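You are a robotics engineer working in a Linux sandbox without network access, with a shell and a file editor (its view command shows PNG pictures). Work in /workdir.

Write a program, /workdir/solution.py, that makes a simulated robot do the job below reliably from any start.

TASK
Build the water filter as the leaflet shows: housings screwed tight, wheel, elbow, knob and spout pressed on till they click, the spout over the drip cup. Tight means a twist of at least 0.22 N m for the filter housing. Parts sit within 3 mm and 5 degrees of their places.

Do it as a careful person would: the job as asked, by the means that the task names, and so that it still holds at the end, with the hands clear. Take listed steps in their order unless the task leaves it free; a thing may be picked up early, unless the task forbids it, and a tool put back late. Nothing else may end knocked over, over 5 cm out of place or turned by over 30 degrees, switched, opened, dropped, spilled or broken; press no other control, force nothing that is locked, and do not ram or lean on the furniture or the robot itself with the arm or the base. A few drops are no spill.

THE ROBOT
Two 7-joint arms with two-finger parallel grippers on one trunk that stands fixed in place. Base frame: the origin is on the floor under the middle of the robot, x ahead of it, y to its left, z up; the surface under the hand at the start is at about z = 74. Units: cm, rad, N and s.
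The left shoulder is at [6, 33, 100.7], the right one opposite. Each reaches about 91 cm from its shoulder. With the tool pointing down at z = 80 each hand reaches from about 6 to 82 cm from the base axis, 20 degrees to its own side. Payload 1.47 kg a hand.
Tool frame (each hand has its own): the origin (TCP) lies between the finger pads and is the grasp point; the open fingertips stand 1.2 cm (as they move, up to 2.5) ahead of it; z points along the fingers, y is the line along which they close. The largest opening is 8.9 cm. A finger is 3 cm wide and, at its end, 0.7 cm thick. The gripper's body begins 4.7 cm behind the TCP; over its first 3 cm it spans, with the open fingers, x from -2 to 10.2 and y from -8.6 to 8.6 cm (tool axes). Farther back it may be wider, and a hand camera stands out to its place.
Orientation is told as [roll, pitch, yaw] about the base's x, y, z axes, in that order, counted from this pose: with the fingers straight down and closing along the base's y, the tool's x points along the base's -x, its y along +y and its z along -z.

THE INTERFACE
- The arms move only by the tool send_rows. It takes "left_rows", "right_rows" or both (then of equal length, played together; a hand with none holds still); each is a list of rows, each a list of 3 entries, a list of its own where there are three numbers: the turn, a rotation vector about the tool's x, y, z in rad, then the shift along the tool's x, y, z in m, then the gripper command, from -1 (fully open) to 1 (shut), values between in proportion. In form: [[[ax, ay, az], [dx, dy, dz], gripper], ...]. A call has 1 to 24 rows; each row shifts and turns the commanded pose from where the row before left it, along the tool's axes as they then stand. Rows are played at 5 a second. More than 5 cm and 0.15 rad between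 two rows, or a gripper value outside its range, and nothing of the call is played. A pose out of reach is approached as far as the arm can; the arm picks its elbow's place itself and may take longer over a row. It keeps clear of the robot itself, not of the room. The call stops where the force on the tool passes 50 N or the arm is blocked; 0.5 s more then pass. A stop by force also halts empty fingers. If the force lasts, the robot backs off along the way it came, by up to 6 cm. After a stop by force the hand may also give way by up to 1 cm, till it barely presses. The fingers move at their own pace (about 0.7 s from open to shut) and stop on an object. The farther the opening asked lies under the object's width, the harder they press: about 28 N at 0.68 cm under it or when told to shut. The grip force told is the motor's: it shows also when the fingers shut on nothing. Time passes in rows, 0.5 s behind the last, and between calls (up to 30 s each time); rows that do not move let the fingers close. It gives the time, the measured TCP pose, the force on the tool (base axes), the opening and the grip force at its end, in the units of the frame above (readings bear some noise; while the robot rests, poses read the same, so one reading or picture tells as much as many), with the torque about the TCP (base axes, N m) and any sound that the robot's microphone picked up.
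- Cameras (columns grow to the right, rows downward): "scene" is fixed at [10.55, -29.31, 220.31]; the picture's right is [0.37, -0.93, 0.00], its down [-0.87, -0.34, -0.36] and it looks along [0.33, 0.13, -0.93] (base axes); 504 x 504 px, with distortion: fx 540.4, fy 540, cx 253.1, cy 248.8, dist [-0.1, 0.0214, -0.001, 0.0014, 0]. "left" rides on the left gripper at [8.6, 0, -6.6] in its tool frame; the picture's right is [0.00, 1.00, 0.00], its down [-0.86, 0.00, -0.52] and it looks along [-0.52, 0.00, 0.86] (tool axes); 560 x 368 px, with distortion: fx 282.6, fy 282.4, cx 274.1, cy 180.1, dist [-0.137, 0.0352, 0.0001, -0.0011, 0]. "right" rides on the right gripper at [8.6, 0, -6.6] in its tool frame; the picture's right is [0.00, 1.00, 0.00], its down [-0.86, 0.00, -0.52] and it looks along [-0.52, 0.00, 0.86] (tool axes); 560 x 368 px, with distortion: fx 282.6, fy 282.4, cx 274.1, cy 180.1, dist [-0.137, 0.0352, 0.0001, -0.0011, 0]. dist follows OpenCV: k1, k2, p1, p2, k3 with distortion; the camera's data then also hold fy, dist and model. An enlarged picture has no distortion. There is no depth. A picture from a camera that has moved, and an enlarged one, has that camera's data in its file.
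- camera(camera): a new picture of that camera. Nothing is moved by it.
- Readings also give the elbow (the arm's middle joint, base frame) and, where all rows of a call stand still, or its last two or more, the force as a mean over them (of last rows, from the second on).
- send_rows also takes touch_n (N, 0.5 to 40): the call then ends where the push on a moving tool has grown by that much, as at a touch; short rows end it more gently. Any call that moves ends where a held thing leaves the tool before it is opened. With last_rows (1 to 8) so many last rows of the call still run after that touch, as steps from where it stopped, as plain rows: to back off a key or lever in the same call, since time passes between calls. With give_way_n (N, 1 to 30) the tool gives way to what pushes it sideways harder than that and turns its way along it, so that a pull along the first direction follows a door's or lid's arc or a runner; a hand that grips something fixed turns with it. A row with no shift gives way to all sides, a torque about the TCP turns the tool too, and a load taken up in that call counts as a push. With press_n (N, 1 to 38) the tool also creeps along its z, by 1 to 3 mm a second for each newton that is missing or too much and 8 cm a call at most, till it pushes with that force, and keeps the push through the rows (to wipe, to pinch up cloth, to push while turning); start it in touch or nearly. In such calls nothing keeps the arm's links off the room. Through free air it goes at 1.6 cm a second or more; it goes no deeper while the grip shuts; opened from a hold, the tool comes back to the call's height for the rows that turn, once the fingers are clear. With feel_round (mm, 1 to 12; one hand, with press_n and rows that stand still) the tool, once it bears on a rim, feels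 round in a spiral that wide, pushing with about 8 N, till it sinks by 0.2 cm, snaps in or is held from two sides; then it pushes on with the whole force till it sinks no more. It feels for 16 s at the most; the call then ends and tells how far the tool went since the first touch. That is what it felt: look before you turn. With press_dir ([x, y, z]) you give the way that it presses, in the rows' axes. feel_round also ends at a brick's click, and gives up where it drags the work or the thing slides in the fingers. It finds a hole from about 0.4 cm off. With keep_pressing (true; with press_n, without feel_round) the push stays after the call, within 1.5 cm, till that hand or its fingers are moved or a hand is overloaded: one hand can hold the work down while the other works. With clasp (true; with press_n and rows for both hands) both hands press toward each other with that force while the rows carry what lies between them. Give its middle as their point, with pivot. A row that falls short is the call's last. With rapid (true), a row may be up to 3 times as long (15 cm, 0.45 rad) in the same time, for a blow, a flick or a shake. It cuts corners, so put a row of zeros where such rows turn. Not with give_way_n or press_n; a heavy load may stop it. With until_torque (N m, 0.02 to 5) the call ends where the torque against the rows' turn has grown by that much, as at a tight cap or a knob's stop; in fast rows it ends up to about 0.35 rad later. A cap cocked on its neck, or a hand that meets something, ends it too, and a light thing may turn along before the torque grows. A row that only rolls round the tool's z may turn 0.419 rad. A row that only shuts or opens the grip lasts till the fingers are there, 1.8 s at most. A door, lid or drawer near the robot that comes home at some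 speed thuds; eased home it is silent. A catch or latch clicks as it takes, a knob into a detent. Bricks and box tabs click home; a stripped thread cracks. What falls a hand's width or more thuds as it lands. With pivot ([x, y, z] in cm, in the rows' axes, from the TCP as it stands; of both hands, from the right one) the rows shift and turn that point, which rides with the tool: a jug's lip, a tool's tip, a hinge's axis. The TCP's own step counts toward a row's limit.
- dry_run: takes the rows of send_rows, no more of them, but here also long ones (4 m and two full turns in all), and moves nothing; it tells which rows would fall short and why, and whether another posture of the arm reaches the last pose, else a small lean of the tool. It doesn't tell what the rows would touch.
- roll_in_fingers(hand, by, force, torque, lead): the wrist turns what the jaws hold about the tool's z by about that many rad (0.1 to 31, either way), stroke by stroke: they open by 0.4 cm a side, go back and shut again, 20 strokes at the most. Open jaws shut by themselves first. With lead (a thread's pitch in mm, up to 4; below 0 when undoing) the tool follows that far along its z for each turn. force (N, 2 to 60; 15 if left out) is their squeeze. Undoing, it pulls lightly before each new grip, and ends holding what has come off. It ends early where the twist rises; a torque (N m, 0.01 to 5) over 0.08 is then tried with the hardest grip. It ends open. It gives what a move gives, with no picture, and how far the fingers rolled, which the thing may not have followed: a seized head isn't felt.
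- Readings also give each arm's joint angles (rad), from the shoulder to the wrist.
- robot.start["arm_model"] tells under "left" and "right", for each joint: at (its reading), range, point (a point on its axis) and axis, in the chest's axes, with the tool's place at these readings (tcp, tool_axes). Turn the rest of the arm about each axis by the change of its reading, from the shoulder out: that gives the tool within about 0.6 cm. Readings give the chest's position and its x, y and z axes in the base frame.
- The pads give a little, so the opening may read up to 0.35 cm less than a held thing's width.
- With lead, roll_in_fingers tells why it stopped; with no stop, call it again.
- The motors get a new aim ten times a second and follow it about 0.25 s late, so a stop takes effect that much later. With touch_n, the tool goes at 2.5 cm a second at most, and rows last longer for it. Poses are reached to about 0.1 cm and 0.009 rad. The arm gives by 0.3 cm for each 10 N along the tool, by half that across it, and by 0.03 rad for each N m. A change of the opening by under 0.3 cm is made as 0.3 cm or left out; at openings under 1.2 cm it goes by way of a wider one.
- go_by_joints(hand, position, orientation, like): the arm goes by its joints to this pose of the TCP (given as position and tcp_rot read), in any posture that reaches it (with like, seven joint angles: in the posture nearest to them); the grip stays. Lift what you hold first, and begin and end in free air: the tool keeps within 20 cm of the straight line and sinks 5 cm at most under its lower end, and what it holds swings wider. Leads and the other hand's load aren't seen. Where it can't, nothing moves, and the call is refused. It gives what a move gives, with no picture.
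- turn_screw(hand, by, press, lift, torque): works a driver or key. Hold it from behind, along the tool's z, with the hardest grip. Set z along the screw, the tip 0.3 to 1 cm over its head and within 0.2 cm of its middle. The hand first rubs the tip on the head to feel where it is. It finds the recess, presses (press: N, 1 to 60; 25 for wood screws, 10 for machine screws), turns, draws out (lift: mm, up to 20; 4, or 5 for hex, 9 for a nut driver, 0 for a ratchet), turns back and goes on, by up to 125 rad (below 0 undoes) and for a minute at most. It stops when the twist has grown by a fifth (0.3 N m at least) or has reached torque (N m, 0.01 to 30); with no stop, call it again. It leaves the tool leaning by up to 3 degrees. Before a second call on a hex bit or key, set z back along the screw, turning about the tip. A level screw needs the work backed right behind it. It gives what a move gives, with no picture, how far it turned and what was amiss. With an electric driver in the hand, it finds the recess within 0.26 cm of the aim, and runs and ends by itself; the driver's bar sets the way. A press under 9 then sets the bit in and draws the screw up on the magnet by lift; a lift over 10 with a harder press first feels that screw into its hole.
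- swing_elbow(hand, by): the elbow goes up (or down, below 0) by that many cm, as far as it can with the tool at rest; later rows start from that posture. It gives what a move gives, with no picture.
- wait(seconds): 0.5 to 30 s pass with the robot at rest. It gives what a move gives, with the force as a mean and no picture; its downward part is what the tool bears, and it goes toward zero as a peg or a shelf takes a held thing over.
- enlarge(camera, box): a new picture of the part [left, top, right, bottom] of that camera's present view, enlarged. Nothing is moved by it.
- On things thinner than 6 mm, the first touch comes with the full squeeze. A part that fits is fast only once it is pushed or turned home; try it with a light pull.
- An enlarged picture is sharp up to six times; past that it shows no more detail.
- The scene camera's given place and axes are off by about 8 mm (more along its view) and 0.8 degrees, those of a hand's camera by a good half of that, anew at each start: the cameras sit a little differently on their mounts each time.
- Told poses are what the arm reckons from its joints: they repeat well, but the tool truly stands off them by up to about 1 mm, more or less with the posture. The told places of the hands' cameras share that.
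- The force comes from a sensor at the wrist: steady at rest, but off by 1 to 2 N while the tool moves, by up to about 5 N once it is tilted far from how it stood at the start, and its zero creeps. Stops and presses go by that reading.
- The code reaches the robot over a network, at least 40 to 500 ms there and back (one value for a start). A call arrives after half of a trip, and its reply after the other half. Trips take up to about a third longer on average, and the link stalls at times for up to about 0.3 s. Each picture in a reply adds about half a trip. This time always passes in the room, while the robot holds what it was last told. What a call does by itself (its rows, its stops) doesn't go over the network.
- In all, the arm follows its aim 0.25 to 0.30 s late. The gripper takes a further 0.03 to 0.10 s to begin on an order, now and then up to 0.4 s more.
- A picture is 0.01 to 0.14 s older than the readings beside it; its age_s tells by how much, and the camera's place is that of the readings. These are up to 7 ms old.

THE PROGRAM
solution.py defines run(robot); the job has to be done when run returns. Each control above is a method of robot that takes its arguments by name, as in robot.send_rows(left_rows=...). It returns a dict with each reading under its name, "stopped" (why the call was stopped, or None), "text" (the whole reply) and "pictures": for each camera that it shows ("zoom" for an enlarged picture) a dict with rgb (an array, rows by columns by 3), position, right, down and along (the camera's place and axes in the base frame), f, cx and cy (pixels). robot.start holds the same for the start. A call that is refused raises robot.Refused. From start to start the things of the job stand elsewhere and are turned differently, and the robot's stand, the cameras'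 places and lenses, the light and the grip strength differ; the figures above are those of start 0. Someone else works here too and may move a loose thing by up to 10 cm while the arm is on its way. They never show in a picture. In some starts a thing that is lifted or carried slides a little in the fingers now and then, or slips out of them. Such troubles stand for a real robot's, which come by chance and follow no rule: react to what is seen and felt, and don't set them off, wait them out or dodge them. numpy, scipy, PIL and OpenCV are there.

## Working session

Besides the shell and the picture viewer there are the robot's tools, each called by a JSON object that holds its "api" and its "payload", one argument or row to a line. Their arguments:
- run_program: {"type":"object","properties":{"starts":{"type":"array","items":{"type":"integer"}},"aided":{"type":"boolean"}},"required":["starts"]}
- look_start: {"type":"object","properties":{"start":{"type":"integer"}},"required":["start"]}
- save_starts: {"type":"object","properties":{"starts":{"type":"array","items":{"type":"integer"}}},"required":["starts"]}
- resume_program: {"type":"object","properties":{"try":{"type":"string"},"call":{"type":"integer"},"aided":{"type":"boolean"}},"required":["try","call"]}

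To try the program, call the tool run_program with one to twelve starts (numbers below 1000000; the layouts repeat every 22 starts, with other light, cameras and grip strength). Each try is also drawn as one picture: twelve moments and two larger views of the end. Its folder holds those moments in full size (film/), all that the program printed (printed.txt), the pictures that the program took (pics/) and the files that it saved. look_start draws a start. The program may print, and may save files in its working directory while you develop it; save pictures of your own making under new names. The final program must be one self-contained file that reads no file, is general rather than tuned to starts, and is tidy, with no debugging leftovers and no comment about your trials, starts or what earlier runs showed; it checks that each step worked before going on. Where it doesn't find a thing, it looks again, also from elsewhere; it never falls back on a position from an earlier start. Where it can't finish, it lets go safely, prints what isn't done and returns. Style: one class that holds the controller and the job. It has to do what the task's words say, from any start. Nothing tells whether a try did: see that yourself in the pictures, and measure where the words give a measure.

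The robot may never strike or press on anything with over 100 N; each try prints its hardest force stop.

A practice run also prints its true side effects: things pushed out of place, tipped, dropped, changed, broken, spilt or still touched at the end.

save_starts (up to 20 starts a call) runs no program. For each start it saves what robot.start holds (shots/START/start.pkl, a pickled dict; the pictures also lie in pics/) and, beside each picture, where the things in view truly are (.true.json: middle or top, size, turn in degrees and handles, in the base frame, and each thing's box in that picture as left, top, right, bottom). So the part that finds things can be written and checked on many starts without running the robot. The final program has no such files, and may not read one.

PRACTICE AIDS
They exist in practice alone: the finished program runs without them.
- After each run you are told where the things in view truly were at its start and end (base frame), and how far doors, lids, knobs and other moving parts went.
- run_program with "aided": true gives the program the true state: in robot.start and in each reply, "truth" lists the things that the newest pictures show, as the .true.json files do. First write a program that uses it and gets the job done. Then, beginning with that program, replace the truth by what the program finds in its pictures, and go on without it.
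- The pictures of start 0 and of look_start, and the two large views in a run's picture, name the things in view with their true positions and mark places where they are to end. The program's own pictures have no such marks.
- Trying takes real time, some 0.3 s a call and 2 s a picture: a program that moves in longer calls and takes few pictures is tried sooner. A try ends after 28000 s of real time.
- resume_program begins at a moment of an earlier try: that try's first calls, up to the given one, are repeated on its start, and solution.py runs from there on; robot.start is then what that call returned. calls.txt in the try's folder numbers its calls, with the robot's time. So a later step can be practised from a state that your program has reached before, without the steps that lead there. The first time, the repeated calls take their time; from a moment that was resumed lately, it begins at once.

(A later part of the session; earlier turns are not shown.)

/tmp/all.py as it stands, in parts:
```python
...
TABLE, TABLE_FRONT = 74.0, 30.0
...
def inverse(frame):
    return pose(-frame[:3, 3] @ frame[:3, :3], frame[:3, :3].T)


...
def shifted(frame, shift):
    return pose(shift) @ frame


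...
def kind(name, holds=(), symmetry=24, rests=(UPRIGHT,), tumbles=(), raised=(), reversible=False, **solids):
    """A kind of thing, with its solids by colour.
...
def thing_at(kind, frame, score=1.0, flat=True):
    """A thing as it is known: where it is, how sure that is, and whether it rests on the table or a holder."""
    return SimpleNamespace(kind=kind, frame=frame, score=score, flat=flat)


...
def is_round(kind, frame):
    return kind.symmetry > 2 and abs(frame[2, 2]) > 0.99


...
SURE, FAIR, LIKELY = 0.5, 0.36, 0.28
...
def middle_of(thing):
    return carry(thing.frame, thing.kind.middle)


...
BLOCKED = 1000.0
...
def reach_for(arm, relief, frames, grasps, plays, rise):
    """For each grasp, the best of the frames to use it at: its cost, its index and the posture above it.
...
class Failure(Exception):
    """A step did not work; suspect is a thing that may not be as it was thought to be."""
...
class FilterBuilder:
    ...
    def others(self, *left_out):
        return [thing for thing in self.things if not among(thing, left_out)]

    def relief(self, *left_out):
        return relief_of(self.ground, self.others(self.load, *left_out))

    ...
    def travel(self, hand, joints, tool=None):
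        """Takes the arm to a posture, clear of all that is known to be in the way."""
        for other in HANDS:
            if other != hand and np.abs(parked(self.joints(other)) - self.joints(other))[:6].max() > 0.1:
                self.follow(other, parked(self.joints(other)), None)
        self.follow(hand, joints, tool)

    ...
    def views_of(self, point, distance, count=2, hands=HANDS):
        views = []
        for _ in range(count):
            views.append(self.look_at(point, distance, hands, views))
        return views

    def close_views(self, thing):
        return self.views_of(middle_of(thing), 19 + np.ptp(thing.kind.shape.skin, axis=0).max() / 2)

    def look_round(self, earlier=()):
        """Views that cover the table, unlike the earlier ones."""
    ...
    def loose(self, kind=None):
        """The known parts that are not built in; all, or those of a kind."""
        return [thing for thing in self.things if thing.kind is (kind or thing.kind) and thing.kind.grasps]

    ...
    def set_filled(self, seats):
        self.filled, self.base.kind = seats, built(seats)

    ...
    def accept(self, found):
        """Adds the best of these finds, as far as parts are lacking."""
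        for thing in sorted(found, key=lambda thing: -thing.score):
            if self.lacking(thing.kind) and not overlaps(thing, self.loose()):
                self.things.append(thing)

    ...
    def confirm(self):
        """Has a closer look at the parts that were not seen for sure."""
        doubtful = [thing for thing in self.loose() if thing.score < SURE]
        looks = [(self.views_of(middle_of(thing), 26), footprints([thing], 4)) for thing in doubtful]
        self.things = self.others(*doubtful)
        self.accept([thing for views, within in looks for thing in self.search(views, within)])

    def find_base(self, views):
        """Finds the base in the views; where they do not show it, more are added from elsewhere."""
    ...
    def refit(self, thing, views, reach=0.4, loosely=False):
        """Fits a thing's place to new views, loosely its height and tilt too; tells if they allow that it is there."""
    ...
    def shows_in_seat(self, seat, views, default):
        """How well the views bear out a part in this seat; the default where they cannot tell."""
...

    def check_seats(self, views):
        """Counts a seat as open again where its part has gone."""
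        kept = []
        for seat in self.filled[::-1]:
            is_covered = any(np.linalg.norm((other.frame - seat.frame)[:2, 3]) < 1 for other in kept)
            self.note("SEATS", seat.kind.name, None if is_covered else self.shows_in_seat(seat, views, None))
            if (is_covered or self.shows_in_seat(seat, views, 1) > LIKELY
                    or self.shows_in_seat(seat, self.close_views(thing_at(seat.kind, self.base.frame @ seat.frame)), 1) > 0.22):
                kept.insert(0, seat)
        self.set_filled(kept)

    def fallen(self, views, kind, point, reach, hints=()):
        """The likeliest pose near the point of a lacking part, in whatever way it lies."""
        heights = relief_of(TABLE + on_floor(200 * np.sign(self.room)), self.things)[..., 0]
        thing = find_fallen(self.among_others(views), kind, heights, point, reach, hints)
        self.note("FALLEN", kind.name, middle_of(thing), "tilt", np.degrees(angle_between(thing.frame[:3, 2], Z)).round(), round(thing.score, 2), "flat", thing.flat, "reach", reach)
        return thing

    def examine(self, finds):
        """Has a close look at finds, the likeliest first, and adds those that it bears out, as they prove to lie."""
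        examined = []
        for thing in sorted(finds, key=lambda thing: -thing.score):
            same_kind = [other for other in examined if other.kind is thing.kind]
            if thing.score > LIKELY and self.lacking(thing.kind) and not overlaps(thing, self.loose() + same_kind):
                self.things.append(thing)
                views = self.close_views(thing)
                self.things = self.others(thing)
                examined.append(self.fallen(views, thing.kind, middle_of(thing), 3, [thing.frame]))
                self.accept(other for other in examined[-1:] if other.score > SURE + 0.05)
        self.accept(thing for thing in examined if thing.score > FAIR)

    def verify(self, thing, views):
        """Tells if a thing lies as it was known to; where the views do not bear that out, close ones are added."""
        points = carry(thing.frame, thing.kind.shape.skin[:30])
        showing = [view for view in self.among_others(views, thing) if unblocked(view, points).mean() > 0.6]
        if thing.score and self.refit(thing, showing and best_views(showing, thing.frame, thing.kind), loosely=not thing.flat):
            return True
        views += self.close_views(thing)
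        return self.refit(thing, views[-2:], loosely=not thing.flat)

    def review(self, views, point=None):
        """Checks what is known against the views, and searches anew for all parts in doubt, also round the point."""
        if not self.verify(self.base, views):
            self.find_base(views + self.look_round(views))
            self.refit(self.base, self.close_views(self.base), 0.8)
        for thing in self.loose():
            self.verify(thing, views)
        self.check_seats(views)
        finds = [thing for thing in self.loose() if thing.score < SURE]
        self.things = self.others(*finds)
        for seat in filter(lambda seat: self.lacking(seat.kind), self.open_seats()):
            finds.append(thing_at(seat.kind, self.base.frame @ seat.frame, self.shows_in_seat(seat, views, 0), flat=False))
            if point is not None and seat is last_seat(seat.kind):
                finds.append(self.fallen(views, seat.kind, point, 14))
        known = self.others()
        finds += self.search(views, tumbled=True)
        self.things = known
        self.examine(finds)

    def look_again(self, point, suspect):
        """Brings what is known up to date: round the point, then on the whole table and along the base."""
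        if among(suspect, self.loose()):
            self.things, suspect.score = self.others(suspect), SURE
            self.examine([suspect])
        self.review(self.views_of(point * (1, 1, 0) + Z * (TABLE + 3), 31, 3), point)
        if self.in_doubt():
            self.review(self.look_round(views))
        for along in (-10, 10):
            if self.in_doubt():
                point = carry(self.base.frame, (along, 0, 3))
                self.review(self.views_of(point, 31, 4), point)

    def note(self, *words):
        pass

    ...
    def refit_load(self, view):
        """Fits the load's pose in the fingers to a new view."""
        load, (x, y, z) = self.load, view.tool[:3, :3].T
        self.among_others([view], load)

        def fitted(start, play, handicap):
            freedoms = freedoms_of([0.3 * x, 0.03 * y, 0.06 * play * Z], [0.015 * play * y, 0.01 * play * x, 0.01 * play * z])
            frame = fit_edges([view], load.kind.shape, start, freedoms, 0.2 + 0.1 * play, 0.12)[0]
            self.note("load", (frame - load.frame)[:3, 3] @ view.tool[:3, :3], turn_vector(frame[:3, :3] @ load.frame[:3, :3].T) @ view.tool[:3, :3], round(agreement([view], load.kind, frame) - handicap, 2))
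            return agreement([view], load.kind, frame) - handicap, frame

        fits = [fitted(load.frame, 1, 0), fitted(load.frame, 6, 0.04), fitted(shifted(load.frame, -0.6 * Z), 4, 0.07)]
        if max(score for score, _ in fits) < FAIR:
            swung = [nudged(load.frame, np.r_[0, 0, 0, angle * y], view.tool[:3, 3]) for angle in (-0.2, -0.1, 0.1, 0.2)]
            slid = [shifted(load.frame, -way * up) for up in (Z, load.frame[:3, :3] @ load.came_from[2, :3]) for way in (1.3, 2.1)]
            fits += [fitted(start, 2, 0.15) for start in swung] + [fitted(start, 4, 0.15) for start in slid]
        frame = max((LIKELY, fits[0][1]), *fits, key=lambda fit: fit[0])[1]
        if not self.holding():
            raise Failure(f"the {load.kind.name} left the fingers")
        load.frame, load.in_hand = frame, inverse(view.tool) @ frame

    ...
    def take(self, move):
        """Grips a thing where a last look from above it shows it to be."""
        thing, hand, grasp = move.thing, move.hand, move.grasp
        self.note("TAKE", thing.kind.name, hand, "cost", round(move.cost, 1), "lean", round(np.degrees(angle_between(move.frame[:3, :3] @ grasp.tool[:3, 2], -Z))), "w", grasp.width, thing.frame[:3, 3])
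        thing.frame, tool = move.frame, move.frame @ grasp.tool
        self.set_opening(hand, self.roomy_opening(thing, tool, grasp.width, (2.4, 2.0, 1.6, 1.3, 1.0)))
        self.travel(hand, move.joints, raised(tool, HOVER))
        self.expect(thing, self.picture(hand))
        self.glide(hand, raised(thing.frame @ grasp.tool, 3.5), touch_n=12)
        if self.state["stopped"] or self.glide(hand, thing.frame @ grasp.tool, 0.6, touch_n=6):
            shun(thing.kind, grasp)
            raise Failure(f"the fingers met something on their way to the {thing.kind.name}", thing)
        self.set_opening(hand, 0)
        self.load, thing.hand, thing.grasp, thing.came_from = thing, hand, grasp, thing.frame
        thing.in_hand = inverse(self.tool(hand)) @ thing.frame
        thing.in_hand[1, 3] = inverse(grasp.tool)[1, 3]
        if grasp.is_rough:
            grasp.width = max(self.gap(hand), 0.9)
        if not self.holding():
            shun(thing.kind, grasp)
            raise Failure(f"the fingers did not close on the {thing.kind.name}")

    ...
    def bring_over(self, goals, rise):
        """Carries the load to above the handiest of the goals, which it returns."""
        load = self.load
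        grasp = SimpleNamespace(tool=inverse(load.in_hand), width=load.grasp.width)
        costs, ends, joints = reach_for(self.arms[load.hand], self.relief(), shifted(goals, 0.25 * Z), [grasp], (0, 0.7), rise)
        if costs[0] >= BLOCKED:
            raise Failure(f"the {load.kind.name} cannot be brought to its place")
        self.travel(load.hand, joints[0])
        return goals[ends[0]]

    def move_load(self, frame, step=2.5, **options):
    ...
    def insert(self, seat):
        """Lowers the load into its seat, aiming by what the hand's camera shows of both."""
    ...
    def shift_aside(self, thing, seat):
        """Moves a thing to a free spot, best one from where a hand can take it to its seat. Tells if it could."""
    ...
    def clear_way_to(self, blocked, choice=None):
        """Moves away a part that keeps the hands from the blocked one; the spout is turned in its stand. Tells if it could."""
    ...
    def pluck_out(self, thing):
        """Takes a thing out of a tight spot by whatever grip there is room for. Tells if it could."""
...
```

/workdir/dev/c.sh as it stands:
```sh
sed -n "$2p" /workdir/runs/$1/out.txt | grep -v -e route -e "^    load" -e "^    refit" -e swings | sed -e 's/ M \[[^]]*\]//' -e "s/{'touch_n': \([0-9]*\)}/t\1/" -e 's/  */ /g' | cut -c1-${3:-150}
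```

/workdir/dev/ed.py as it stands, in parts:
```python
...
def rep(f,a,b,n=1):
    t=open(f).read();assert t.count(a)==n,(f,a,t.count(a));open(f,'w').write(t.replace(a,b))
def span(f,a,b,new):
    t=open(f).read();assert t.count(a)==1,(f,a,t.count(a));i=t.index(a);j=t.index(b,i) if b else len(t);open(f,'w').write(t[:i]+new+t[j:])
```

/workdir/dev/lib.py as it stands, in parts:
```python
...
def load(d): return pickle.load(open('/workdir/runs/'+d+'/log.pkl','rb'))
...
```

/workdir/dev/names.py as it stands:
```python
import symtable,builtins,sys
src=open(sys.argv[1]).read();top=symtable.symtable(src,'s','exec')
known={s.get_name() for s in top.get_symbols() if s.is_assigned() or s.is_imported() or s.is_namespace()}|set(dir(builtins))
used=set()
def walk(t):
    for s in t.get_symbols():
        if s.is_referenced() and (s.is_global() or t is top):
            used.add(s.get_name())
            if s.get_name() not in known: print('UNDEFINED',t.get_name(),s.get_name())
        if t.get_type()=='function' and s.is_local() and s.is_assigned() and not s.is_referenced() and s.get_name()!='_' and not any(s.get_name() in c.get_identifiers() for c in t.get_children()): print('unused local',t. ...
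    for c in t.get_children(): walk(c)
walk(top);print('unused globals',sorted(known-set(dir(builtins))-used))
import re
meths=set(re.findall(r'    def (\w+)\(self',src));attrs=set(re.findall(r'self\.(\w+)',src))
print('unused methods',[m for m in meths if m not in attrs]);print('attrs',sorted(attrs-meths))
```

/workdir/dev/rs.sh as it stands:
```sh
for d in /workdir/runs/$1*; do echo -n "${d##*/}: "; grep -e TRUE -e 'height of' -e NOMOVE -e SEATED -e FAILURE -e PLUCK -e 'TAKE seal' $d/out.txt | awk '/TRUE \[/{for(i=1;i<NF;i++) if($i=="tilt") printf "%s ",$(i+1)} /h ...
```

View /workdir/v/a.png

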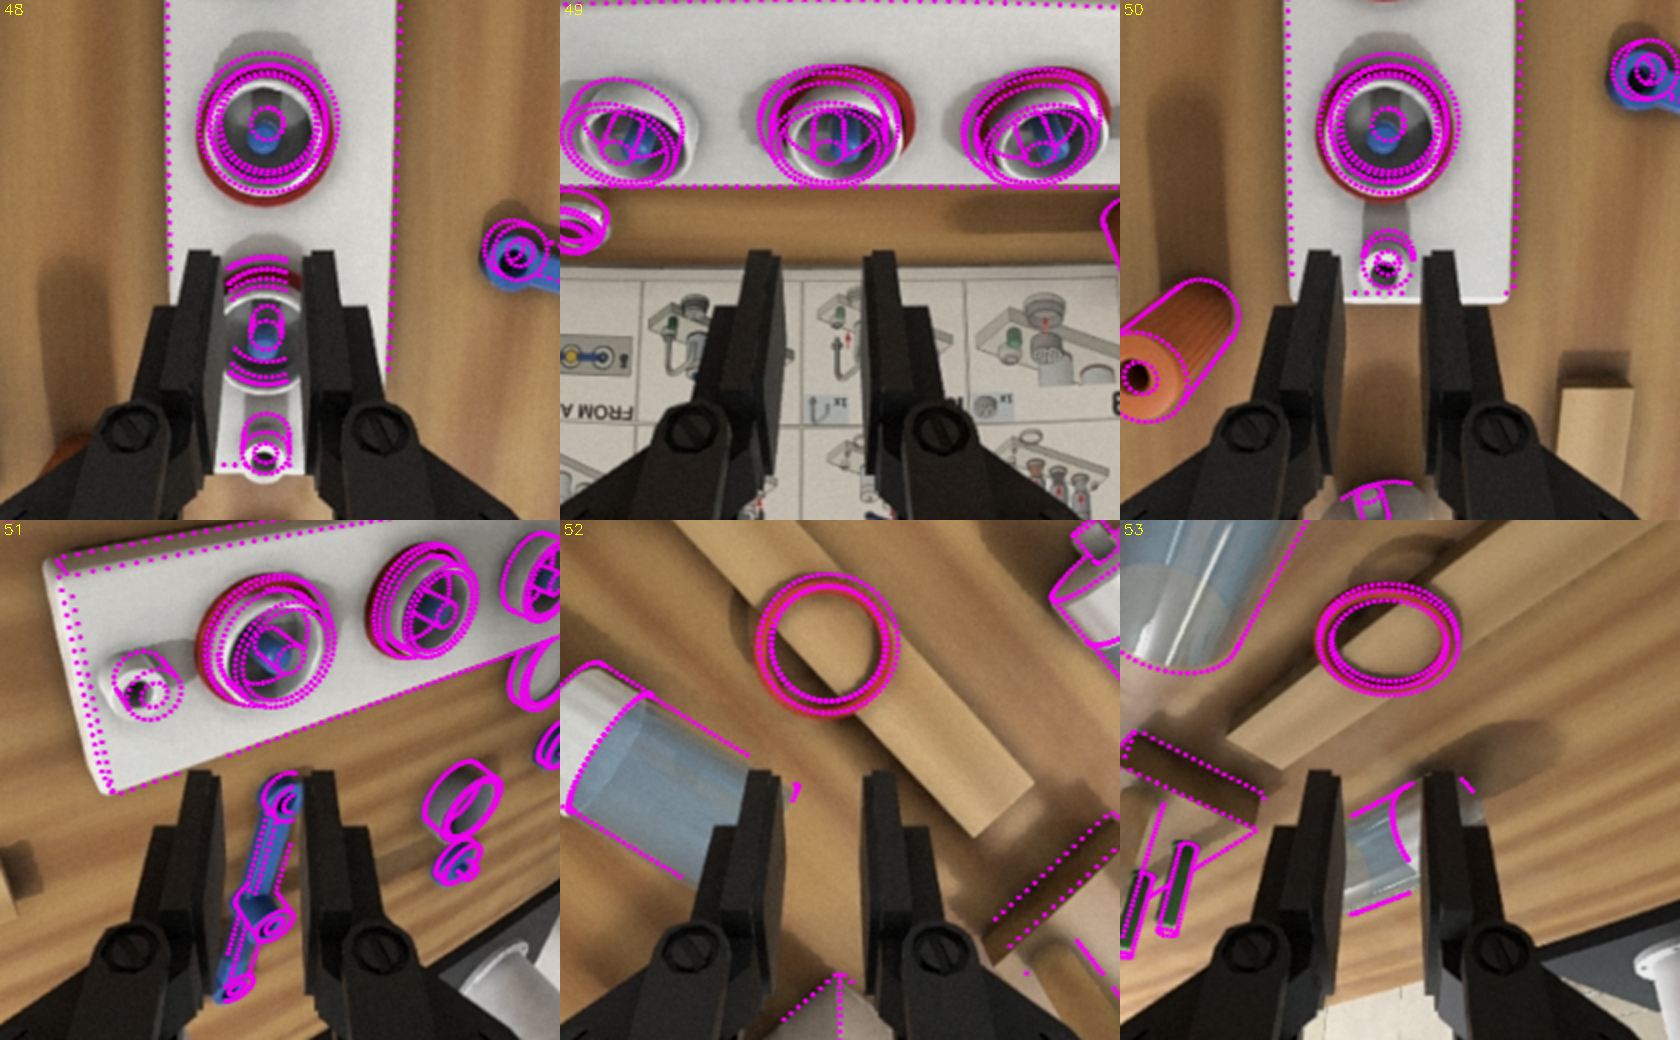

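```bash
cd /workdir/dev; cat > e73.py <<'E'
from ed import *
rep(F,'''        self.review(self.views_of(point * (1, 1, 0) + Z * (TABLE + 3), 31, 3), point)
''','''        views = self.views_of(point * (1, 1, 0) + Z * (TABLE + 3), 31, 3)
        self.review(views, point)
''')
rep(F,'''        """Has a closer look at the parts that were not seen for sure."""
        doubtful = [thing for thing in self.loose() if thing.score < SURE]
''','''        """Has a closer look at the parts that were not seen for sure, and at those that may stand higher than they seem to."""
        doubtful = [thing for thing in self.loose() if thing.score < SURE
                    or thing.kind.raised and thing.frame[2, 2] > 0.9 and thing.frame[2, 3] < TABLE + 0.3]
''')
span(F,'    def check_seats(self','    def fallen(','''    def is_still_in(self, seat, views):
        """Tells if a seat's part is there; where the views do not bear that out, close ones decide."""
        self.note("SEATS", seat.kind.name, self.shows_in_seat(seat, views, None))
        if self.shows_in_seat(seat, views, 1) > LIKELY:
            return True
        close = self.close_views(thing_at(seat.kind, self.base.frame @ seat.frame))
        self.refit(self.base, close, 0.6)
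        self.note("SEATS", seat.kind.name + " close", self.shows_in_seat(seat, close, None))
        return self.shows_in_seat(seat, close, 1) > 0.22

    def check_seats(self, views):
        """Counts a seat as open again where its part has gone."""
        kept = []
        for seat in self.filled[::-1]:
            is_covered = any(np.linalg.norm((other.frame - seat.frame)[:2, 3]) < 1 for other in kept)
            if is_covered or self.is_still_in(seat, views):
                kept.insert(0, seat)
        self.set_filled(kept)

''')
rep(F,'''        if not self.verify(self.base, views):
            self.find_base(views + self.look_round(views))
            self.refit(self.base, self.close_views(self.base), 0.8)
''','''        stood = self.base.frame
        if not self.verify(self.base, views):
            self.find_base(views + self.look_round(views))
        if np.abs(self.base.frame - stood).max() > 0.2:
            self.refit(self.base, self.views_of(middle_of(self.base), 28), 0.8)
''')
rep(F,'''                self.accept(other for other in examined[-1:] if other.score > SURE + 0.05)
''','''                examined[-1].is_examined = True
                self.accept(other for other in examined[-1:] if other.score > SURE + 0.05)
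''')
rep(B,'''    return SimpleNamespace(kind=kind, frame=frame, score=score, flat=flat)''','''    return SimpleNamespace(kind=kind, frame=frame, score=score, flat=flat, is_examined=False)''')
rep(F,'''    def verify(self, thing''','''    def examine_anew(self, thing):
        self.things, thing.score = self.others(thing), SURE
        self.examine([thing])

    def verify(self, thing''')
rep(F,'''            self.things, suspect.score = self.others(suspect), SURE
            self.examine([suspect])
''','''            self.examine_anew(suspect)
''')
rep(H,'''        self.things = self.others(thing)
        self.examine([thing])
        return True

    def bring_in_reach(self, thing, seat):
        if not (self.clear_way_to(thing) or self.shift_aside(thing, seat) or self.pluck_out(thing)):
            raise''','''        self.examine_anew(thing)
        return True

    def bring_in_reach(self, thing, seat):
        """Makes a thing easier to take; before it comes to a rough grip, the thing is looked at closely."""
        if self.clear_way_to(thing) or self.shift_aside(thing, seat):
            return
        if not thing.is_examined:
            self.examine_anew(thing)
        elif not self.pluck_out(thing):
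            raise''')
rep(G,'if grasp.is_rough:','if grasp.is_rough and not is_round(thing.kind, thing.frame):')
rep(G,'for way in (1.3, 2.1)]','for way in (1.3, 2.2)]')
rep(G,'[fitted(start, 4, 0.15) for start in slid]','[fitted(start, 4, 0.1) for start in slid]')
rep(G,'''        grasp = SimpleNamespace(tool=inverse(load.in_hand), width=load.grasp.width)
        costs, ends, joints = reach_for(self.arms[load.hand], self.relief(), shifted(goals, 0.25 * Z), [grasp], (0, 0.7), rise)
        if costs[0] >= BLOCKED:
            raise Failure(f"the {load.kind.name} cannot be brought to its place")
        self.travel(load.hand, joints[0])
        return goals[ends[0]]
''','''        held = SimpleNamespace(tool=inverse(load.in_hand), width=load.grasp.width)
        grasps = [held, load.grasp] if np.abs(held.tool - load.grasp.tool).max() < 0.3 else [held]
        for cost, end, joints in zip(*reach_for(self.arms[load.hand], self.relief(), shifted(goals, 0.25 * Z), grasps, (0, 0.7), rise)):
            if cost < BLOCKED:
                self.travel(load.hand, joints)
                return goals[end]
        raise Failure(f"the {load.kind.name} cannot be brought to its place")
''')
E
python e73.py; cd ..; sed -n '/^def is_round/,/^def proposals/p' src/c_vision.py; cat src/[a-h]_*.py > /tmp/all.py; python dev/names.py /tmp/all.py | grep UNDEF; sh dev/c.sh 045_start93 '718,800p;850,858' 130 | grep -v -e " pic " -e "go_b.*[0-9] $"; grep -B1 -A1 "height of" runs/045_start9[25]/out.txt | head -0; sh dev/rs.sh 045
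```

```text
def is_round(kind, frame):
    return kind.symmetry > 2 and abs(frame[2, 2]) > 0.99


def proposals(maps_at, kind, rests, allowed):
 PLUCK elbow 10.8
 TAKE elbow right cost 10.8 lean 30 w 3.8 [ 63.94 -48.34 74.89]
364 send r p [32.03 1.05 85.88] F [-0.1 0.4 0. ] g 6.2 0.0 
368 send r t12 p [ 65.38 -45.88 80.7 ] F [ 0.5 -0.6 0.5] g 6.2 0.1 
369 send r t6 p [ 65.38 -45.82 77.17] F [ 0.6 -0.2 0.5] g 6.2 0.1 
370 send r p [ 65.36 -45.81 77.17] F [ 0.7 -0.3 0.4] g 3.75 23.7 
371 send r t15 p [ 65.33 -45.77 84.12] F [ 0.7 -0.5 0.3] g 3.75 23.9 
375 send r t8 p [44.5 9.48 77.94] F [0.7 0. 0.8] g 3.75 23.5 
376 send r t5 p [44.46 9.47 77.15] F [1.2 0.4 0.8] g 3.75 23.7 stopped in row 7 (right hand): TOUCH
 height [-0.07 0.01 -0.01]
377 send r p [44.45 9.46 77.15] F [0.9 0.2 0.5] g 6.23 0.0 
378 send r t6 p [44.46 9.45 84.15] F [0.9 0. 0.8] g 6.23 0.0 
 FALLEN elbow [44.92 9.03 75.04] tilt 73.0 0.66 flat False reach 3
 TRUE
 TAKE elbow left cost 11.0 lean 16 w 3.3 [45.71 6.92 74.54]
384 send l p [ 30.95 35.51 101.65] F [ 0.2 -0.3 -0.7] g 5.77 0.1 
388 send l t12 p [45.72 10.93 80.69] F [ 0. -0.2 -0.3] g 5.74 0.1 
389 send l t6 p [45.02 10.25 77.35] F [-0.1 -0.3 -0.3] g 5.77 0.1 
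390 send l p [45.03 10.26 77.37] F [-0.2 -0.3 -0.3] g 3.16 24.6 
391 send l t15 p [45.05 10.26 84.36] F [-0.1 0. -0.6] g 3.16 24.1 
 off [-0.07 -0.02 -4.05]
395 send l t8 p [51.25 -1.58 93.72] F [ 0.2 0. -0.7] g 3.16 23.4 
 off [ 0.03 0.04 -1.67]
397 send l t8 p [51.26 -1.57 93.75] F [ 0.1 -0.1 -0.6] g 3.16 23.4 
398 send l t5 p [51.22 -1.56 92.38] F [-0.1 -0.2 0.1] g 3.13 22.3 stopped in row 10 (left hand): TOUCH
 height [-0.03 -0.06 0.34]
399 send l {'press_n': 8, 'feel_round': 3} p [51.45 -1.29 91.98] F [ 0. -0.3 -0.5] g 0.0 19.4 the left tool went since the first t
 height -0.06338791650291853
400 send l p [51.55 -1.31 92.01] F [ 0.3 -0.1 -0.4] g 5.74 0.1 
401 send l t6 p [51.32 -1.18 98.93] F [ 0.1 0.1 -0.5] g 5.74 0.1 
 FAILURE the elbow is not where it should be
403 send l t15 p [ 51.29 -1.19 105.97] F [ 0. -0.4 -0.4] g 5.74 0.1 
 FALLEN elbow [51.05 -5.38 88.35] tilt 7.0 0.36 flat False reach 3
 TRUE
 FALLEN elbow [ 42.9 -26.6 75.52] tilt 179.0 0.63 flat False reach 3
 TRUE
 STAGE elbow 15.0 [42.69 8.99 75.15]
 TAKE elbow right cost 5.9 lean 29 w 1.0 [ 42.61 -27.1 77.76]
434 send r p [ 45.82 -26.07 86.43] F [-0.4 0.2 0.3] g 3.44 0.0 
045_start88: T 0 | T 15 (6.4/0.3/0.00/0.52) 0 | T T 0 | 0 F 180 0 F 0 0 0 0 0 0 0 F 0 0 0 0 
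045_start89: T F T 0 | T F T 0 | T F 
045_start90: T 11 (6.2/0.3/0.00/0.43) 0 | T 0 | K T F T F T F T F T F T F T F T F 
045_start91: T 0 | T 0 | T 0 | 0 0 0 0 0 0 0 0 0 0 0 0 0 0 0 
045_start92: T 0 | T 0 | T 16 (6.2/0.3/0.00/0.54) 0 (6.2/0.3/0.00/0.40) 0 | 0 0 0 0 0 0 0 0 0 0 0 0 0 0 
045_start93: T 0 | T 0 | T 0 | 0 0 0 0 0 0 0 0 0 0 0 K F 0 0 0 
045_start94: T 0 | T 0 | K T T 13 (6.2/0.3/0.00/0.55) 0 | 0 0 0 0 0 0 0 0 F F 
045_start95: T 20 (6.6/2.2/0.21/0.44) 0 | T 0 | T F T F T 14 (6.2/0.3/0.00/1.17) 14 (6.2/0.3/0.00/0.51) 0 | 0 F 180 F F 180 0 0 0 0 0 0 0 0 F 
045_start96: T 10 (6.2/0.3/0.00/0.47) 0 | T 0 | T 0 | 0 0 0 0 0 0 0 0 0 0 0 0 0 0 
045_start97: T 16 (6.4/2.2/0.10/0.52) 0 | T 11 (6.4/0.3/0.00/0.54) 0 | T 0 | 0 0 0 0 F 0 0 0 0 0 0 F 0 0 0 0 0 
```

```bash
cd /workdir; wc -l src/*; cat mk.sh; cat dev/dbg.py; ls runs | tail -15
```

```text
   244 src/a_geometry.py
   214 src/b_parts.py
   587 src/c_vision.py
   334 src/d_planning.py
   164 src/e_robot.py
   271 src/f_finding.py
   199 src/g_handling.py
   299 src/h_job.py
  2312 total
cat src/[a-h]_*.py dev/dbg.py $1 > solution.py; python -m py_compile solution.py


MAXFAIL = 7
_print = print
def print(*a, **k):
    if 'file' in k or not a[0].startswith('Trying'): _print(*a, **k)
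import pickle, time, sys, json, traceback
np.set_printoptions(precision=2, suppress=True, linewidth=200)
class Dbg(FilterBuilder):
    def __init__(s, robot):
        s.out = open('out.txt', 'w', buffering=1); s.pics = []; s.n = 0; s.truth = []; s.t0 = time.time()
        s.resumed = robot.start['t'] > 1
        if s.resumed:
            old = pickle.load(open('/workdir/shots/0/start.pkl', 'rb'))
            class R:
                start = old
            super().__init__(R); s.robot, s.state = robot, robot.start
        else: super().__init__(robot)
        if s.resumed: s.restore()
        s.keep(robot.start)
    def checkpoint(s, tag):
        import os, copy
        os.makedirs('/workdir/ck', exist_ok=True)
        d = {k: v for k, v in vars(s).items() if k not in ('robot', 'state', 'out', 'pics', 't0', 'resumed', 'fails')}
        class P(pickle.Pickler):
            def persistent_id(p, o):
                for k, v in globals().items():
                    if k.isupper() and v is o and isinstance(o, SimpleNamespace): return k
                if o is s.base.kind: return 'None'
                for i, v in enumerate(SEATS):
                    if v is o: return 'SEATS[%d]' % i
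        import gzip
        with gzip.open('/workdir/ck/%s.gz' % s.key(), 'wb', 1) as f: P(f).dump(d)
        s.note('CHECKPOINT', tag, 'call', s.n, 't', s.state['t'], '/workdir/ck/%s.gz' % s.key())
    def key(s): return '_'.join('%.0f' % v for v in (*s.state['left_position'], *s.state['right_position'])) + '_%.0f' % s.state['t']
    def restore(s):
        import gzip, glob
        class U(pickle.Unpickler):
            def persistent_load(p, k): return eval(k)
        here = np.array(s.key().split('_'), float)
        f = min(glob.glob('/workdir/ck/*.gz'), key=lambda f: np.abs(np.array(f[12:-3].split('_'), float) - here).sum())
        vars(s).update(U(gzip.open(f)).load()); s.base.kind = built(s.filled); s.note('restored', f, s.key())
    def true_local(s, name, near):
        if not s.truth: return
        b = [t for t in s.truth if 'filter base' in t['name']][-1]
        B = yawed((*b['centre'][:2], TABLE), np.radians(b['yaw'])) @ pose((0, 3.55, 0))
        for t in s.last_truth:
            if t['name'].endswith(name) and np.linalg.norm((carry(inverse(B), t['centre']) - near)[:2]) < 6: s.note('TRUE', carry(inverse(B), t['centre']), 'z', np.array(t['foot_top_z']) - 74, 'tilt', t['tilt'], 'yaw', (t['yaw'] - b['yaw']) % 360)
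    def keep(s, r):
        if r.get('truth'): s.last_truth = r['truth']
        for t in r.get('truth') or []:
            s.truth = [o for o in s.truth if not (o['name'] == t['name'] and np.linalg.norm(np.subtract(o['centre'], t['centre'])) < 1)] + [t]
    def note(s, *w):
        if w[0] == 'SEATS' and (w[2] is None or w[2] > .4): return
        print('   ', *w, file=s.out)
        if w[0] == 'FALLEN': s.note('TRUE', *[(t['centre'], t['tilt']) for t in s.truth if w[1] in t['name']][-3:])
        if w[0] == 'PLACED': s.true_local(w[1], w[2])
        if w[0] in ('SEATED', 'SURVEYED'): s.send('right', [STILL]); s.checkpoint(w[-1])
        if w[0] == 'FAILURE':
            s.fails = getattr(s, 'fails', 0) + 1
            if s.fails > MAXFAIL: raise SystemError('enough')
    def call(s, control, **k):
        s.state.pop('truth', None)
        try: super().call(control, **k); r = s.state
        except Refusal as e:
            print('REFUSED', control, e, file=s.out); raise
        s.n += 1; s.keep(r)
        h = k.get('hand') or k.get('camera') or ('left' if 'left_rows' in k else 'right')
        if control in ('camera', 'enlarge'):
            p = r['pictures'][h if control == 'camera' else 'zoom']
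            q = dict(p); q['rgb'] = cv2.imencode('.png', p['rgb'])[1]
            s.pics.append(dict(n=s.n, cam=h, pic=q, tool=s.tool(h) if h != 'scene' else None, gap=s.gap(h) if h != 'scene' else None, truth=r.get('truth'),
                               lens=dict(vars(s.lenses[h])) if h != 'scene' else None, things=[(t.kind.name, t.frame.copy()) for t in s.things] + [(q.kind.name, s.base.frame @ q.frame) for q in s.filled]))
            print(s.n, 'pic', len(s.pics) - 1, h, file=s.out)
        else:
            o = {a: b for a, b in k.items() if not a.endswith('rows') and a not in ('hand', 'position', 'orientation', 'like', 'press_dir')}
            extra = [l for l in r['text'].split('\n') if l and not l.startswith(('t:', 'left_', 'right_', 'chest', 'truth', 'stops so far')) and 'joints allow' not in l]
            print(s.n, control[:4], h[0], o or '', 'p', np.array(r[h + '_position']), 'F', np.array(r[h + '_wrist_force']).round(1), 'M', np.array(r[h + '_moment']), 'g', r[h + '_finger_gap'], r[h + '_grip_force'], ' '.join(extra).replace('the force on the tool changed by as much as was asked','TOUCH').split('; the commanded pose')[0][:500], *[l for l in extra if l.startswith('heard')], file=s.out)
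        return r['stopped']
    def build(s):
        if not s.resumed: return super().build()
        if not s.filled: s.persist(s.fetch_early)
        s.fill_seats()
    def look_again(s, point, suspect):
        super().look_again(point, suspect)
        for seat in SEATS:
            if s.lacking(seat.kind) and seat is last_seat(seat.kind): s.note('LACKING', seat.kind.name, [(t['centre'], t['tilt']) for t in s.truth if seat.kind.name in t['name']][-2:])
    def save(s):
        s.note('real %.0f s, cpu %.0f s, sim %.0f s' % (time.time() - s.t0, time.process_time(), s.state['t']))
        pickle.dump(dict(pics=s.pics, truth=s.truth), open('log.pkl', 'wb'))
def run(robot):
    s = Dbg(robot)
    try: main(s)
    except SystemError: s.note('ENOUGH')
    except Exception: traceback.print_exc(file=s.out); _print(traceback.format_exc()[-300:])
    finally: s.save()
def main(s): s.work()
043_start52
044_start49
044_start53
044_start54
044_start55
045_start88
045_start89
045_start90
045_start91
045_start92
045_start93
045_start94
045_start95
045_start96
045_start97
```

```bash
cd /workdir; cat src/h_job.py
```

```text
    # ------------------------------------------------------------ the job

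    def move_to_seat(self, thing, seat, relief):
        """The best move of a thing to its seat, or else to its perch; or None.

        A thing that has a perch goes straight to its seat only if it stands and can be held firmly.
        """
        perches = [perch for perch in self.perches if perch.kind is thing.kind]
        ways = [(perch, None) for perch in perches]
        if thing.frame[2, 2] > 0.9 or not perches:
            ways.insert(0, (seat, [grasp for grasp in thing.kind.grasps if grasp.is_firm]))
        for place, choice in ways:
            goals = shifted(goals_at(self.base, place), 0.25 * Z)
            move = best_move(self.arms, thing, relief, goals, relief, place.depth + 2.5, choice)
            if move:
                return SimpleNamespace(**{**vars(move), "cost": move.cost + 6 * (place is not seat)}, seat=place)
        return None

    def add_perch(self, perch, leeway):
        """Finds the turns in which a part can stand loosely in a socket, to be gripped anew from above."""
        home = last_seat(perch.kind)
        relief, frames, skin_of = self.relief_before(home, []), perch.frame @ turns_of(24), perch.kind.shape.skin
        moves = [self.move_to_seat(thing_at(perch.kind, self.base.frame @ frame), home, relief) for frame in frames]
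        costs = np.array([move.cost if move else BLOCKED for move in moves])
        costs += crowding(relief, spread(self.base.frame @ frames, skin_of[skin_of[:, 2] > 2.5]), (0, 0, BLOCKED, 0))
        perch.frames = frames[costs < costs.min() + leeway]
        self.perches.append(perch)

    def relief_before(self, seat, things):
        """The relief with these things, and the filter as it will stand when the seat's turn comes."""
        before = SEATS[:[other is seat for other in SEATS].index(True)]
        return relief_of(self.ground, [thing_at(built(before), self.base.frame), *things])

    def shift_aside(self, thing, seat):
        """Moves a thing to a free spot, best one from where a hand can take it to its seat. Tells if it could."""
        relief, later = self.relief(thing), self.relief_before(seat, self.others(thing, self.base))
        if best_move(self.arms, thing, relief) is None:
            return False
        options = []
        for rest in thing.kind.rests + thing.kind.tumbles:
            for rank, goals in enumerate(free_places(later, thing.kind, rest, 6)):
                if options and min(cost for cost, _, _ in options) < 4 + 0.5 * rank:
                    break
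                for some in [goals] if is_round(thing.kind, rest) else [goals[first::6] for first in range(min(len(goals), 6))]:
                    move = best_move(self.arms, thing, relief, shifted(some, 0.25 * Z), relief, 3)
                    if move:
                        onward = self.move_to_seat(thing_at(thing.kind, shifted(move.goal, -0.25 * Z)), seat, later)
                        options.append((move.cost + 0.5 * rank + (onward.cost if onward else 40 - 8 * rest[2, 2]), move, some))
        if not options:
            return False
        cost, move, goals = min(options, key=lambda option: option[0])
        self.note("STAGE", thing.kind.name, round(cost, 1), move.goal[:3, 3])
        self.take(move)
        self.lift(HOVER)
        self.set_down(goals if is_round(thing.kind, move.goal) else shifted(move.goal[None], -0.25 * Z))
        return True

    def swing_spout(self, spout, cost_of):
        """Turns the standing spout about its stem toward where it costs least; None there means no use. Tells if it could."""
        relief, options = self.relief(spout), []
        upright = [grasp for grasp in SPOUT.grasps if grasp.tool[2, 2] < -0.6 and abs(grasp.tool[0, 1]) > 0.9]
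        moves = list(filter(None, (best_move(self.arms, spout, relief, choice=[grasp]) for grasp in upright)))
        for way in (1, -1):
            sweep = spout.frame @ turns_of(48)[way * np.arange(25)]
            reaches = [(move, reach_along(self.arms[move.hand], relief, move.joints, sweep @ move.grasp.tool, 2.4)) for move in moves]
            for steps in range(2, 25):
                if crowding(relief, spread(sweep[:steps + 1], NECK), (1, 1, 0, 0)).any():
                    break
                cost = cost_of(thing_at(SPOUT, sweep[steps]))
                options += [(cost - 0.3 * min(steps, 9) + move.cost + (reach <= steps) * (10 + steps - reach),
                             move, sweep[:min(reach, steps + 1)]) for move, reach in reaches if reach > 2 and cost is not None]
        if options:
            cost, move, sweep = min(options, key=lambda option: option[0])
            self.note("PARK", round(cost, 1), len(sweep))
            self.turn_in_place(move, inverse(sweep[0]) @ sweep)
        return bool(options)

    def swing_spout_clear(self, spout, blocked, choice):
        """Turns the spout so that the blocked thing can be reached. Tells if it could."""
        home = last_seat(SPOUT)
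        later = self.relief_before(home, self.others(self.base, *self.loose()))

        def cost_of(turned):
            pick = best_move(self.arms, blocked, relief_of(self.ground, [*self.others(spout, blocked), turned]), choice=choice)
            if pick is None:
                return None
            onward = self.move_to_seat(turned, home, later)
            to_base = distance_to(BASE.shape, carry(inverse(self.base.frame) @ turned.frame, NECK) * (1, 1, 0)).min()
            return pick.cost + (onward.cost if onward else 30) + 0.5 * max(8 - to_base, 0)

        return self.swing_spout(spout, cost_of)

    def swing_spout_to_hand(self, spout, seat):
        """Turns the spout so that a hand can take it straight to its seat, best with its foot in sight. Tells if it did."""
        relief, goals = self.relief(spout), shifted(goals_at(self.base, seat), 0.25 * Z)
        firm = [grasp for grasp in SPOUT.grasps if grasp.is_firm]

        def cost_of(turned):
            onward = best_move(self.arms, turned, relief, goals, relief, seat.depth + 2.5, choice)
            return onward.cost if onward and onward.cost < limit else None

        for choice, limit in (([grasp for grasp in firm if grasp.tool[1, 0] > 0.2], 6), (firm, BLOCKED)):
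            if spout.frame[2, 2] < 0.99 or cost_of(spout) is not None:
                break
            if self.swing_spout(spout, cost_of):
                return True
        return False

    def clear_way_to(self, blocked, choice=None):
        """Moves away a part that keeps the hands from the blocked one; the spout is turned in its stand. Tells if it could."""
        def distance(other):
            return distance_to(other.kind.shape, carry(inverse(other.frame), [middle_of(blocked)]))[0]

        near = sorted((other for other in self.loose() if other is not blocked and distance(other) < 30), key=distance)
        if best_move(self.arms, blocked, self.relief(blocked), choice=choice):
            return False
        for count, other in enumerate(near):
            if best_move(self.arms, blocked, self.relief(blocked, *near[:count + 1]), choice=choice):
                if other.kind is SPOUT and other.frame[2, 2] > 0.9:
                    return self.swing_spout_clear(other, blocked, choice)
                return self.shift_aside(other, last_seat(other.kind)) or self.clear_way_to(other)
        return False

    def pluck_out(self, thing):
        """Takes a thing out of a tight spot by whatever grip there is room for. Tells if it could."""
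        relief, choice = self.relief(thing), rough_grasps(thing)
        rest = pose(-Z * (thing.kind.shape.skin @ thing.frame[2, :3]).min(), thing.frame[:3, :3])
        goals = np.vstack(free_places(relief, thing.kind, rest, 3))
        move = best_move(self.arms, thing, relief, shifted(goals, 0.25 * Z), relief, 3, choice)
        if move is None:
            return self.clear_way_to(thing, choice)
        self.note("PLUCK", thing.kind.name, round(move.cost, 1))
        self.take(move)
        self.lift(HOVER)
        self.set_down(goals)
        self.examine_anew(thing)
        return True

    def bring_in_reach(self, thing, seat):
        """Makes a thing easier to take; before it comes to a rough grip, the thing is looked at closely."""
        if self.clear_way_to(thing) or self.shift_aside(thing, seat):
            return
        if not thing.is_examined:
            self.examine_anew(thing)
        elif not self.pluck_out(thing):
            raise Failure(f"no hand can get at the {thing.kind.name}", thing)

    def fetch_early(self):
        """Moves the parts out that the growing filter would shut in."""
        for thing in self.loose():
            seat = last_seat(thing.kind)
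            fixed = self.others(self.base, *self.loose())
            now = best_move(self.arms, thing, relief_of(self.ground, [self.base, *fixed]))
            later = best_move(self.arms, thing, self.relief_before(seat, fixed))
            if now and (later is None or later.cost > now.cost + 4):
                self.bring_in_reach(thing, seat)
                return False
        return True

    def misfit(self, thing, seat):
        """How far a part shows from its seat, in units of what a picture can tell; a click counts for more than that."""
        local, middle = inverse(self.base.frame @ seat.frame) @ thing.frame, thing.kind.middle
        shift, symmetry = np.linalg.norm(carry(local, middle) - middle), thing.kind.symmetry
        if thing.kind is RING:
            return shift / 0.42
        yaw = np.abs(np.angle(np.exp(1j * heading(local[:, 0]) * symmetry))) / symmetry
        leeway = 2.5 if self.has_clicked(seat) else 1
        return max(max(shift / 0.55, angle_between(local[:3, 2], Z) / 0.14) / leeway, yaw / 0.1 * (symmetry <= 2))

    def put_in(self, move):
        thing, seat = move.thing, move.seat
        self.take(move)
        if self.has_clicked(seat):
            self.glide(self.hand, shifted(self.tool(self.hand), 1.5 * Z), 0.3, touch_n=35)
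        self.fast = [other for other in self.fast if other is not seat]
        self.lift(HOVER)
        goal = self.insert(seat)
        if seat.clicks:
            self.press_home(seat)
        elif thing.kind is RING:
            self.centre_load(goal)
        self.let_go()
        self.check_placed(thing, goal if thing.kind is HOUSING else shifted(goal, -Z * seat.drop))

    def fetch(self, candidates, seat):
        """Puts one of the candidates into the seat, or else makes that easier."""
        if seat.kind is SPOUT and not self.has_clicked(seat) and self.swing_spout_to_hand(candidates[0], seat):
            return
        move = cheapest(self.move_to_seat(thing, seat, self.relief(thing)) for thing in candidates)
        if move:
            self.put_in(move)
        elif not self.clear_way_to(thing_at(seat.kind, shifted(goals_at(self.base, seat)[0], 0.25 * Z))):
            pick = cheapest(best_move(self.arms, thing, self.relief(thing)) for thing in candidates)
            self.bring_in_reach(pick.thing if pick else candidates[0], seat)

    def advance(self):
        """Takes one step toward filling the first open seat; tells if it is filled."""
        seat = self.open_seats()[0]
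        if not self.loose(seat.kind):
            raise Failure(f"no {seat.kind.name} is to be seen")
        thing = min(self.loose(seat.kind), key=lambda thing: self.misfit(thing, seat))
        misfit = self.misfit(thing, seat)
        if misfit < 1 and (among(seat, self.fast) or not seat.clicks and seat.kind is not HOUSING):
            self.things = self.others(thing)
            self.set_filled([*self.filled, seat])
            self.note("SEATED", seat.kind.name)
            return True
        offset = np.linalg.norm((middle_of(thing) - carry(self.base.frame, seat.frame[:3, 3]))[:2])
        hangs = seat.kind is RING and offset < 2 and 0.7 < abs(thing.frame[2, 2]) < 0.999
        if misfit < 2 and seat.kind is HOUSING:
            self.screw_tight(thing, seat)
        elif not (hangs and self.press_ring_down(thing, seat)):
            self.fetch([thing] if misfit < 6 else self.loose(seat.kind), seat)
        return False

    def put_away(self):
        """Puts the load down on a free spot, or else where it came from, or else where it is."""
        load, hand = self.load, self.hand
        self.glide(hand, shifted(self.tool(hand), Z * 4), 1.5, touch_n=15)
        relief = self.relief()
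        places = [goal for rest in load.kind.rests for goals in free_places(relief, load.kind, rest, 4) for goal in goals]
        for goals in filter(None, (places, [load.came_from])):
            with suppress(Failure):
                if self.load is not None and self.holding():
                    self.set_down(np.array(goals))
        if self.load is not None and self.holding():
            self.glide(hand, shifted(self.tool(hand), Z * (TABLE - self.tool(hand)[2, 3])), 0.5, touch_n=5)
            self.let_go()

    def free_hand(self):
        """Puts down what the working hand holds and takes it clear."""
        if self.load is not None and self.holding():
            self.put_away()
        if self.load is not None:
            self.set_opening(self.hand, max(self.gap(self.hand), self.load.grasp.width) + 0.8)
            self.things, self.load = self.others(self.load), None
        self.glide(self.hand, raised(self.tool(self.hand), HOVER), 1.5, touch_n=15)

    def inspect(self):
        """Looks the filter over from three sides."""
        self.review(self.views_of(carry(self.base.frame, (0, -2, 8)), 32, 3))
        return True

    def persist(self, step):
        """Repeats a step till it tells that it is done, and sets right what went wrong on the way."""
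        failure, point = None, None
        for _ in range(12):
            try:
                if point is not None:
                    self.free_hand()
                    self.look_again(point, failure.suspect)
                    point = None
                if step():
                    return
            except Failure as trouble:
                print(f"Trying again: {trouble}.")
                self.note("FAILURE", trouble)
                failure, point = trouble, self.tool(self.hand)[:3, 3]
        raise failure or Failure("a part cannot be brought to its place")

    def build(self):
        self.survey()
        self.add_perch(seat(ELBOW, STAGES[1], 14.15, 1.27), 2)
        self.add_perch(seat(SPOUT, OUTLET, 3.2, 1.6), 7)
        self.note("SURVEYED")
        self.persist(self.fetch_early)
        self.fill_seats()

    def fill_seats(self):
        for _ in range(2 * len(SEATS)):
            if self.open_seats():
                self.persist(self.advance)
                if not self.open_seats():
                    self.persist(self.inspect)

    def withdraw(self):
        """Lets go of all and folds both arms back, as far as that can be."""
        with suppress(Failure):
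            if self.load is not None:
                self.free_hand()
        for hand in sorted(HANDS, key=lambda hand: hand != self.hand):
            with suppress(Failure):
                self.follow(hand, parked(self.joints(hand)), None)

    def work(self):
        try:
            self.build()
        except Failure as failure:
            print(f"Giving up: {failure}.")
        self.withdraw()
        if self.open_seats():
            print("Not in place:", ", ".join(seat.kind.name for seat in self.open_seats()) + ".")
        else:
            print("The water filter is built.")


def run(robot):
    FilterBuilder(robot).work()
```

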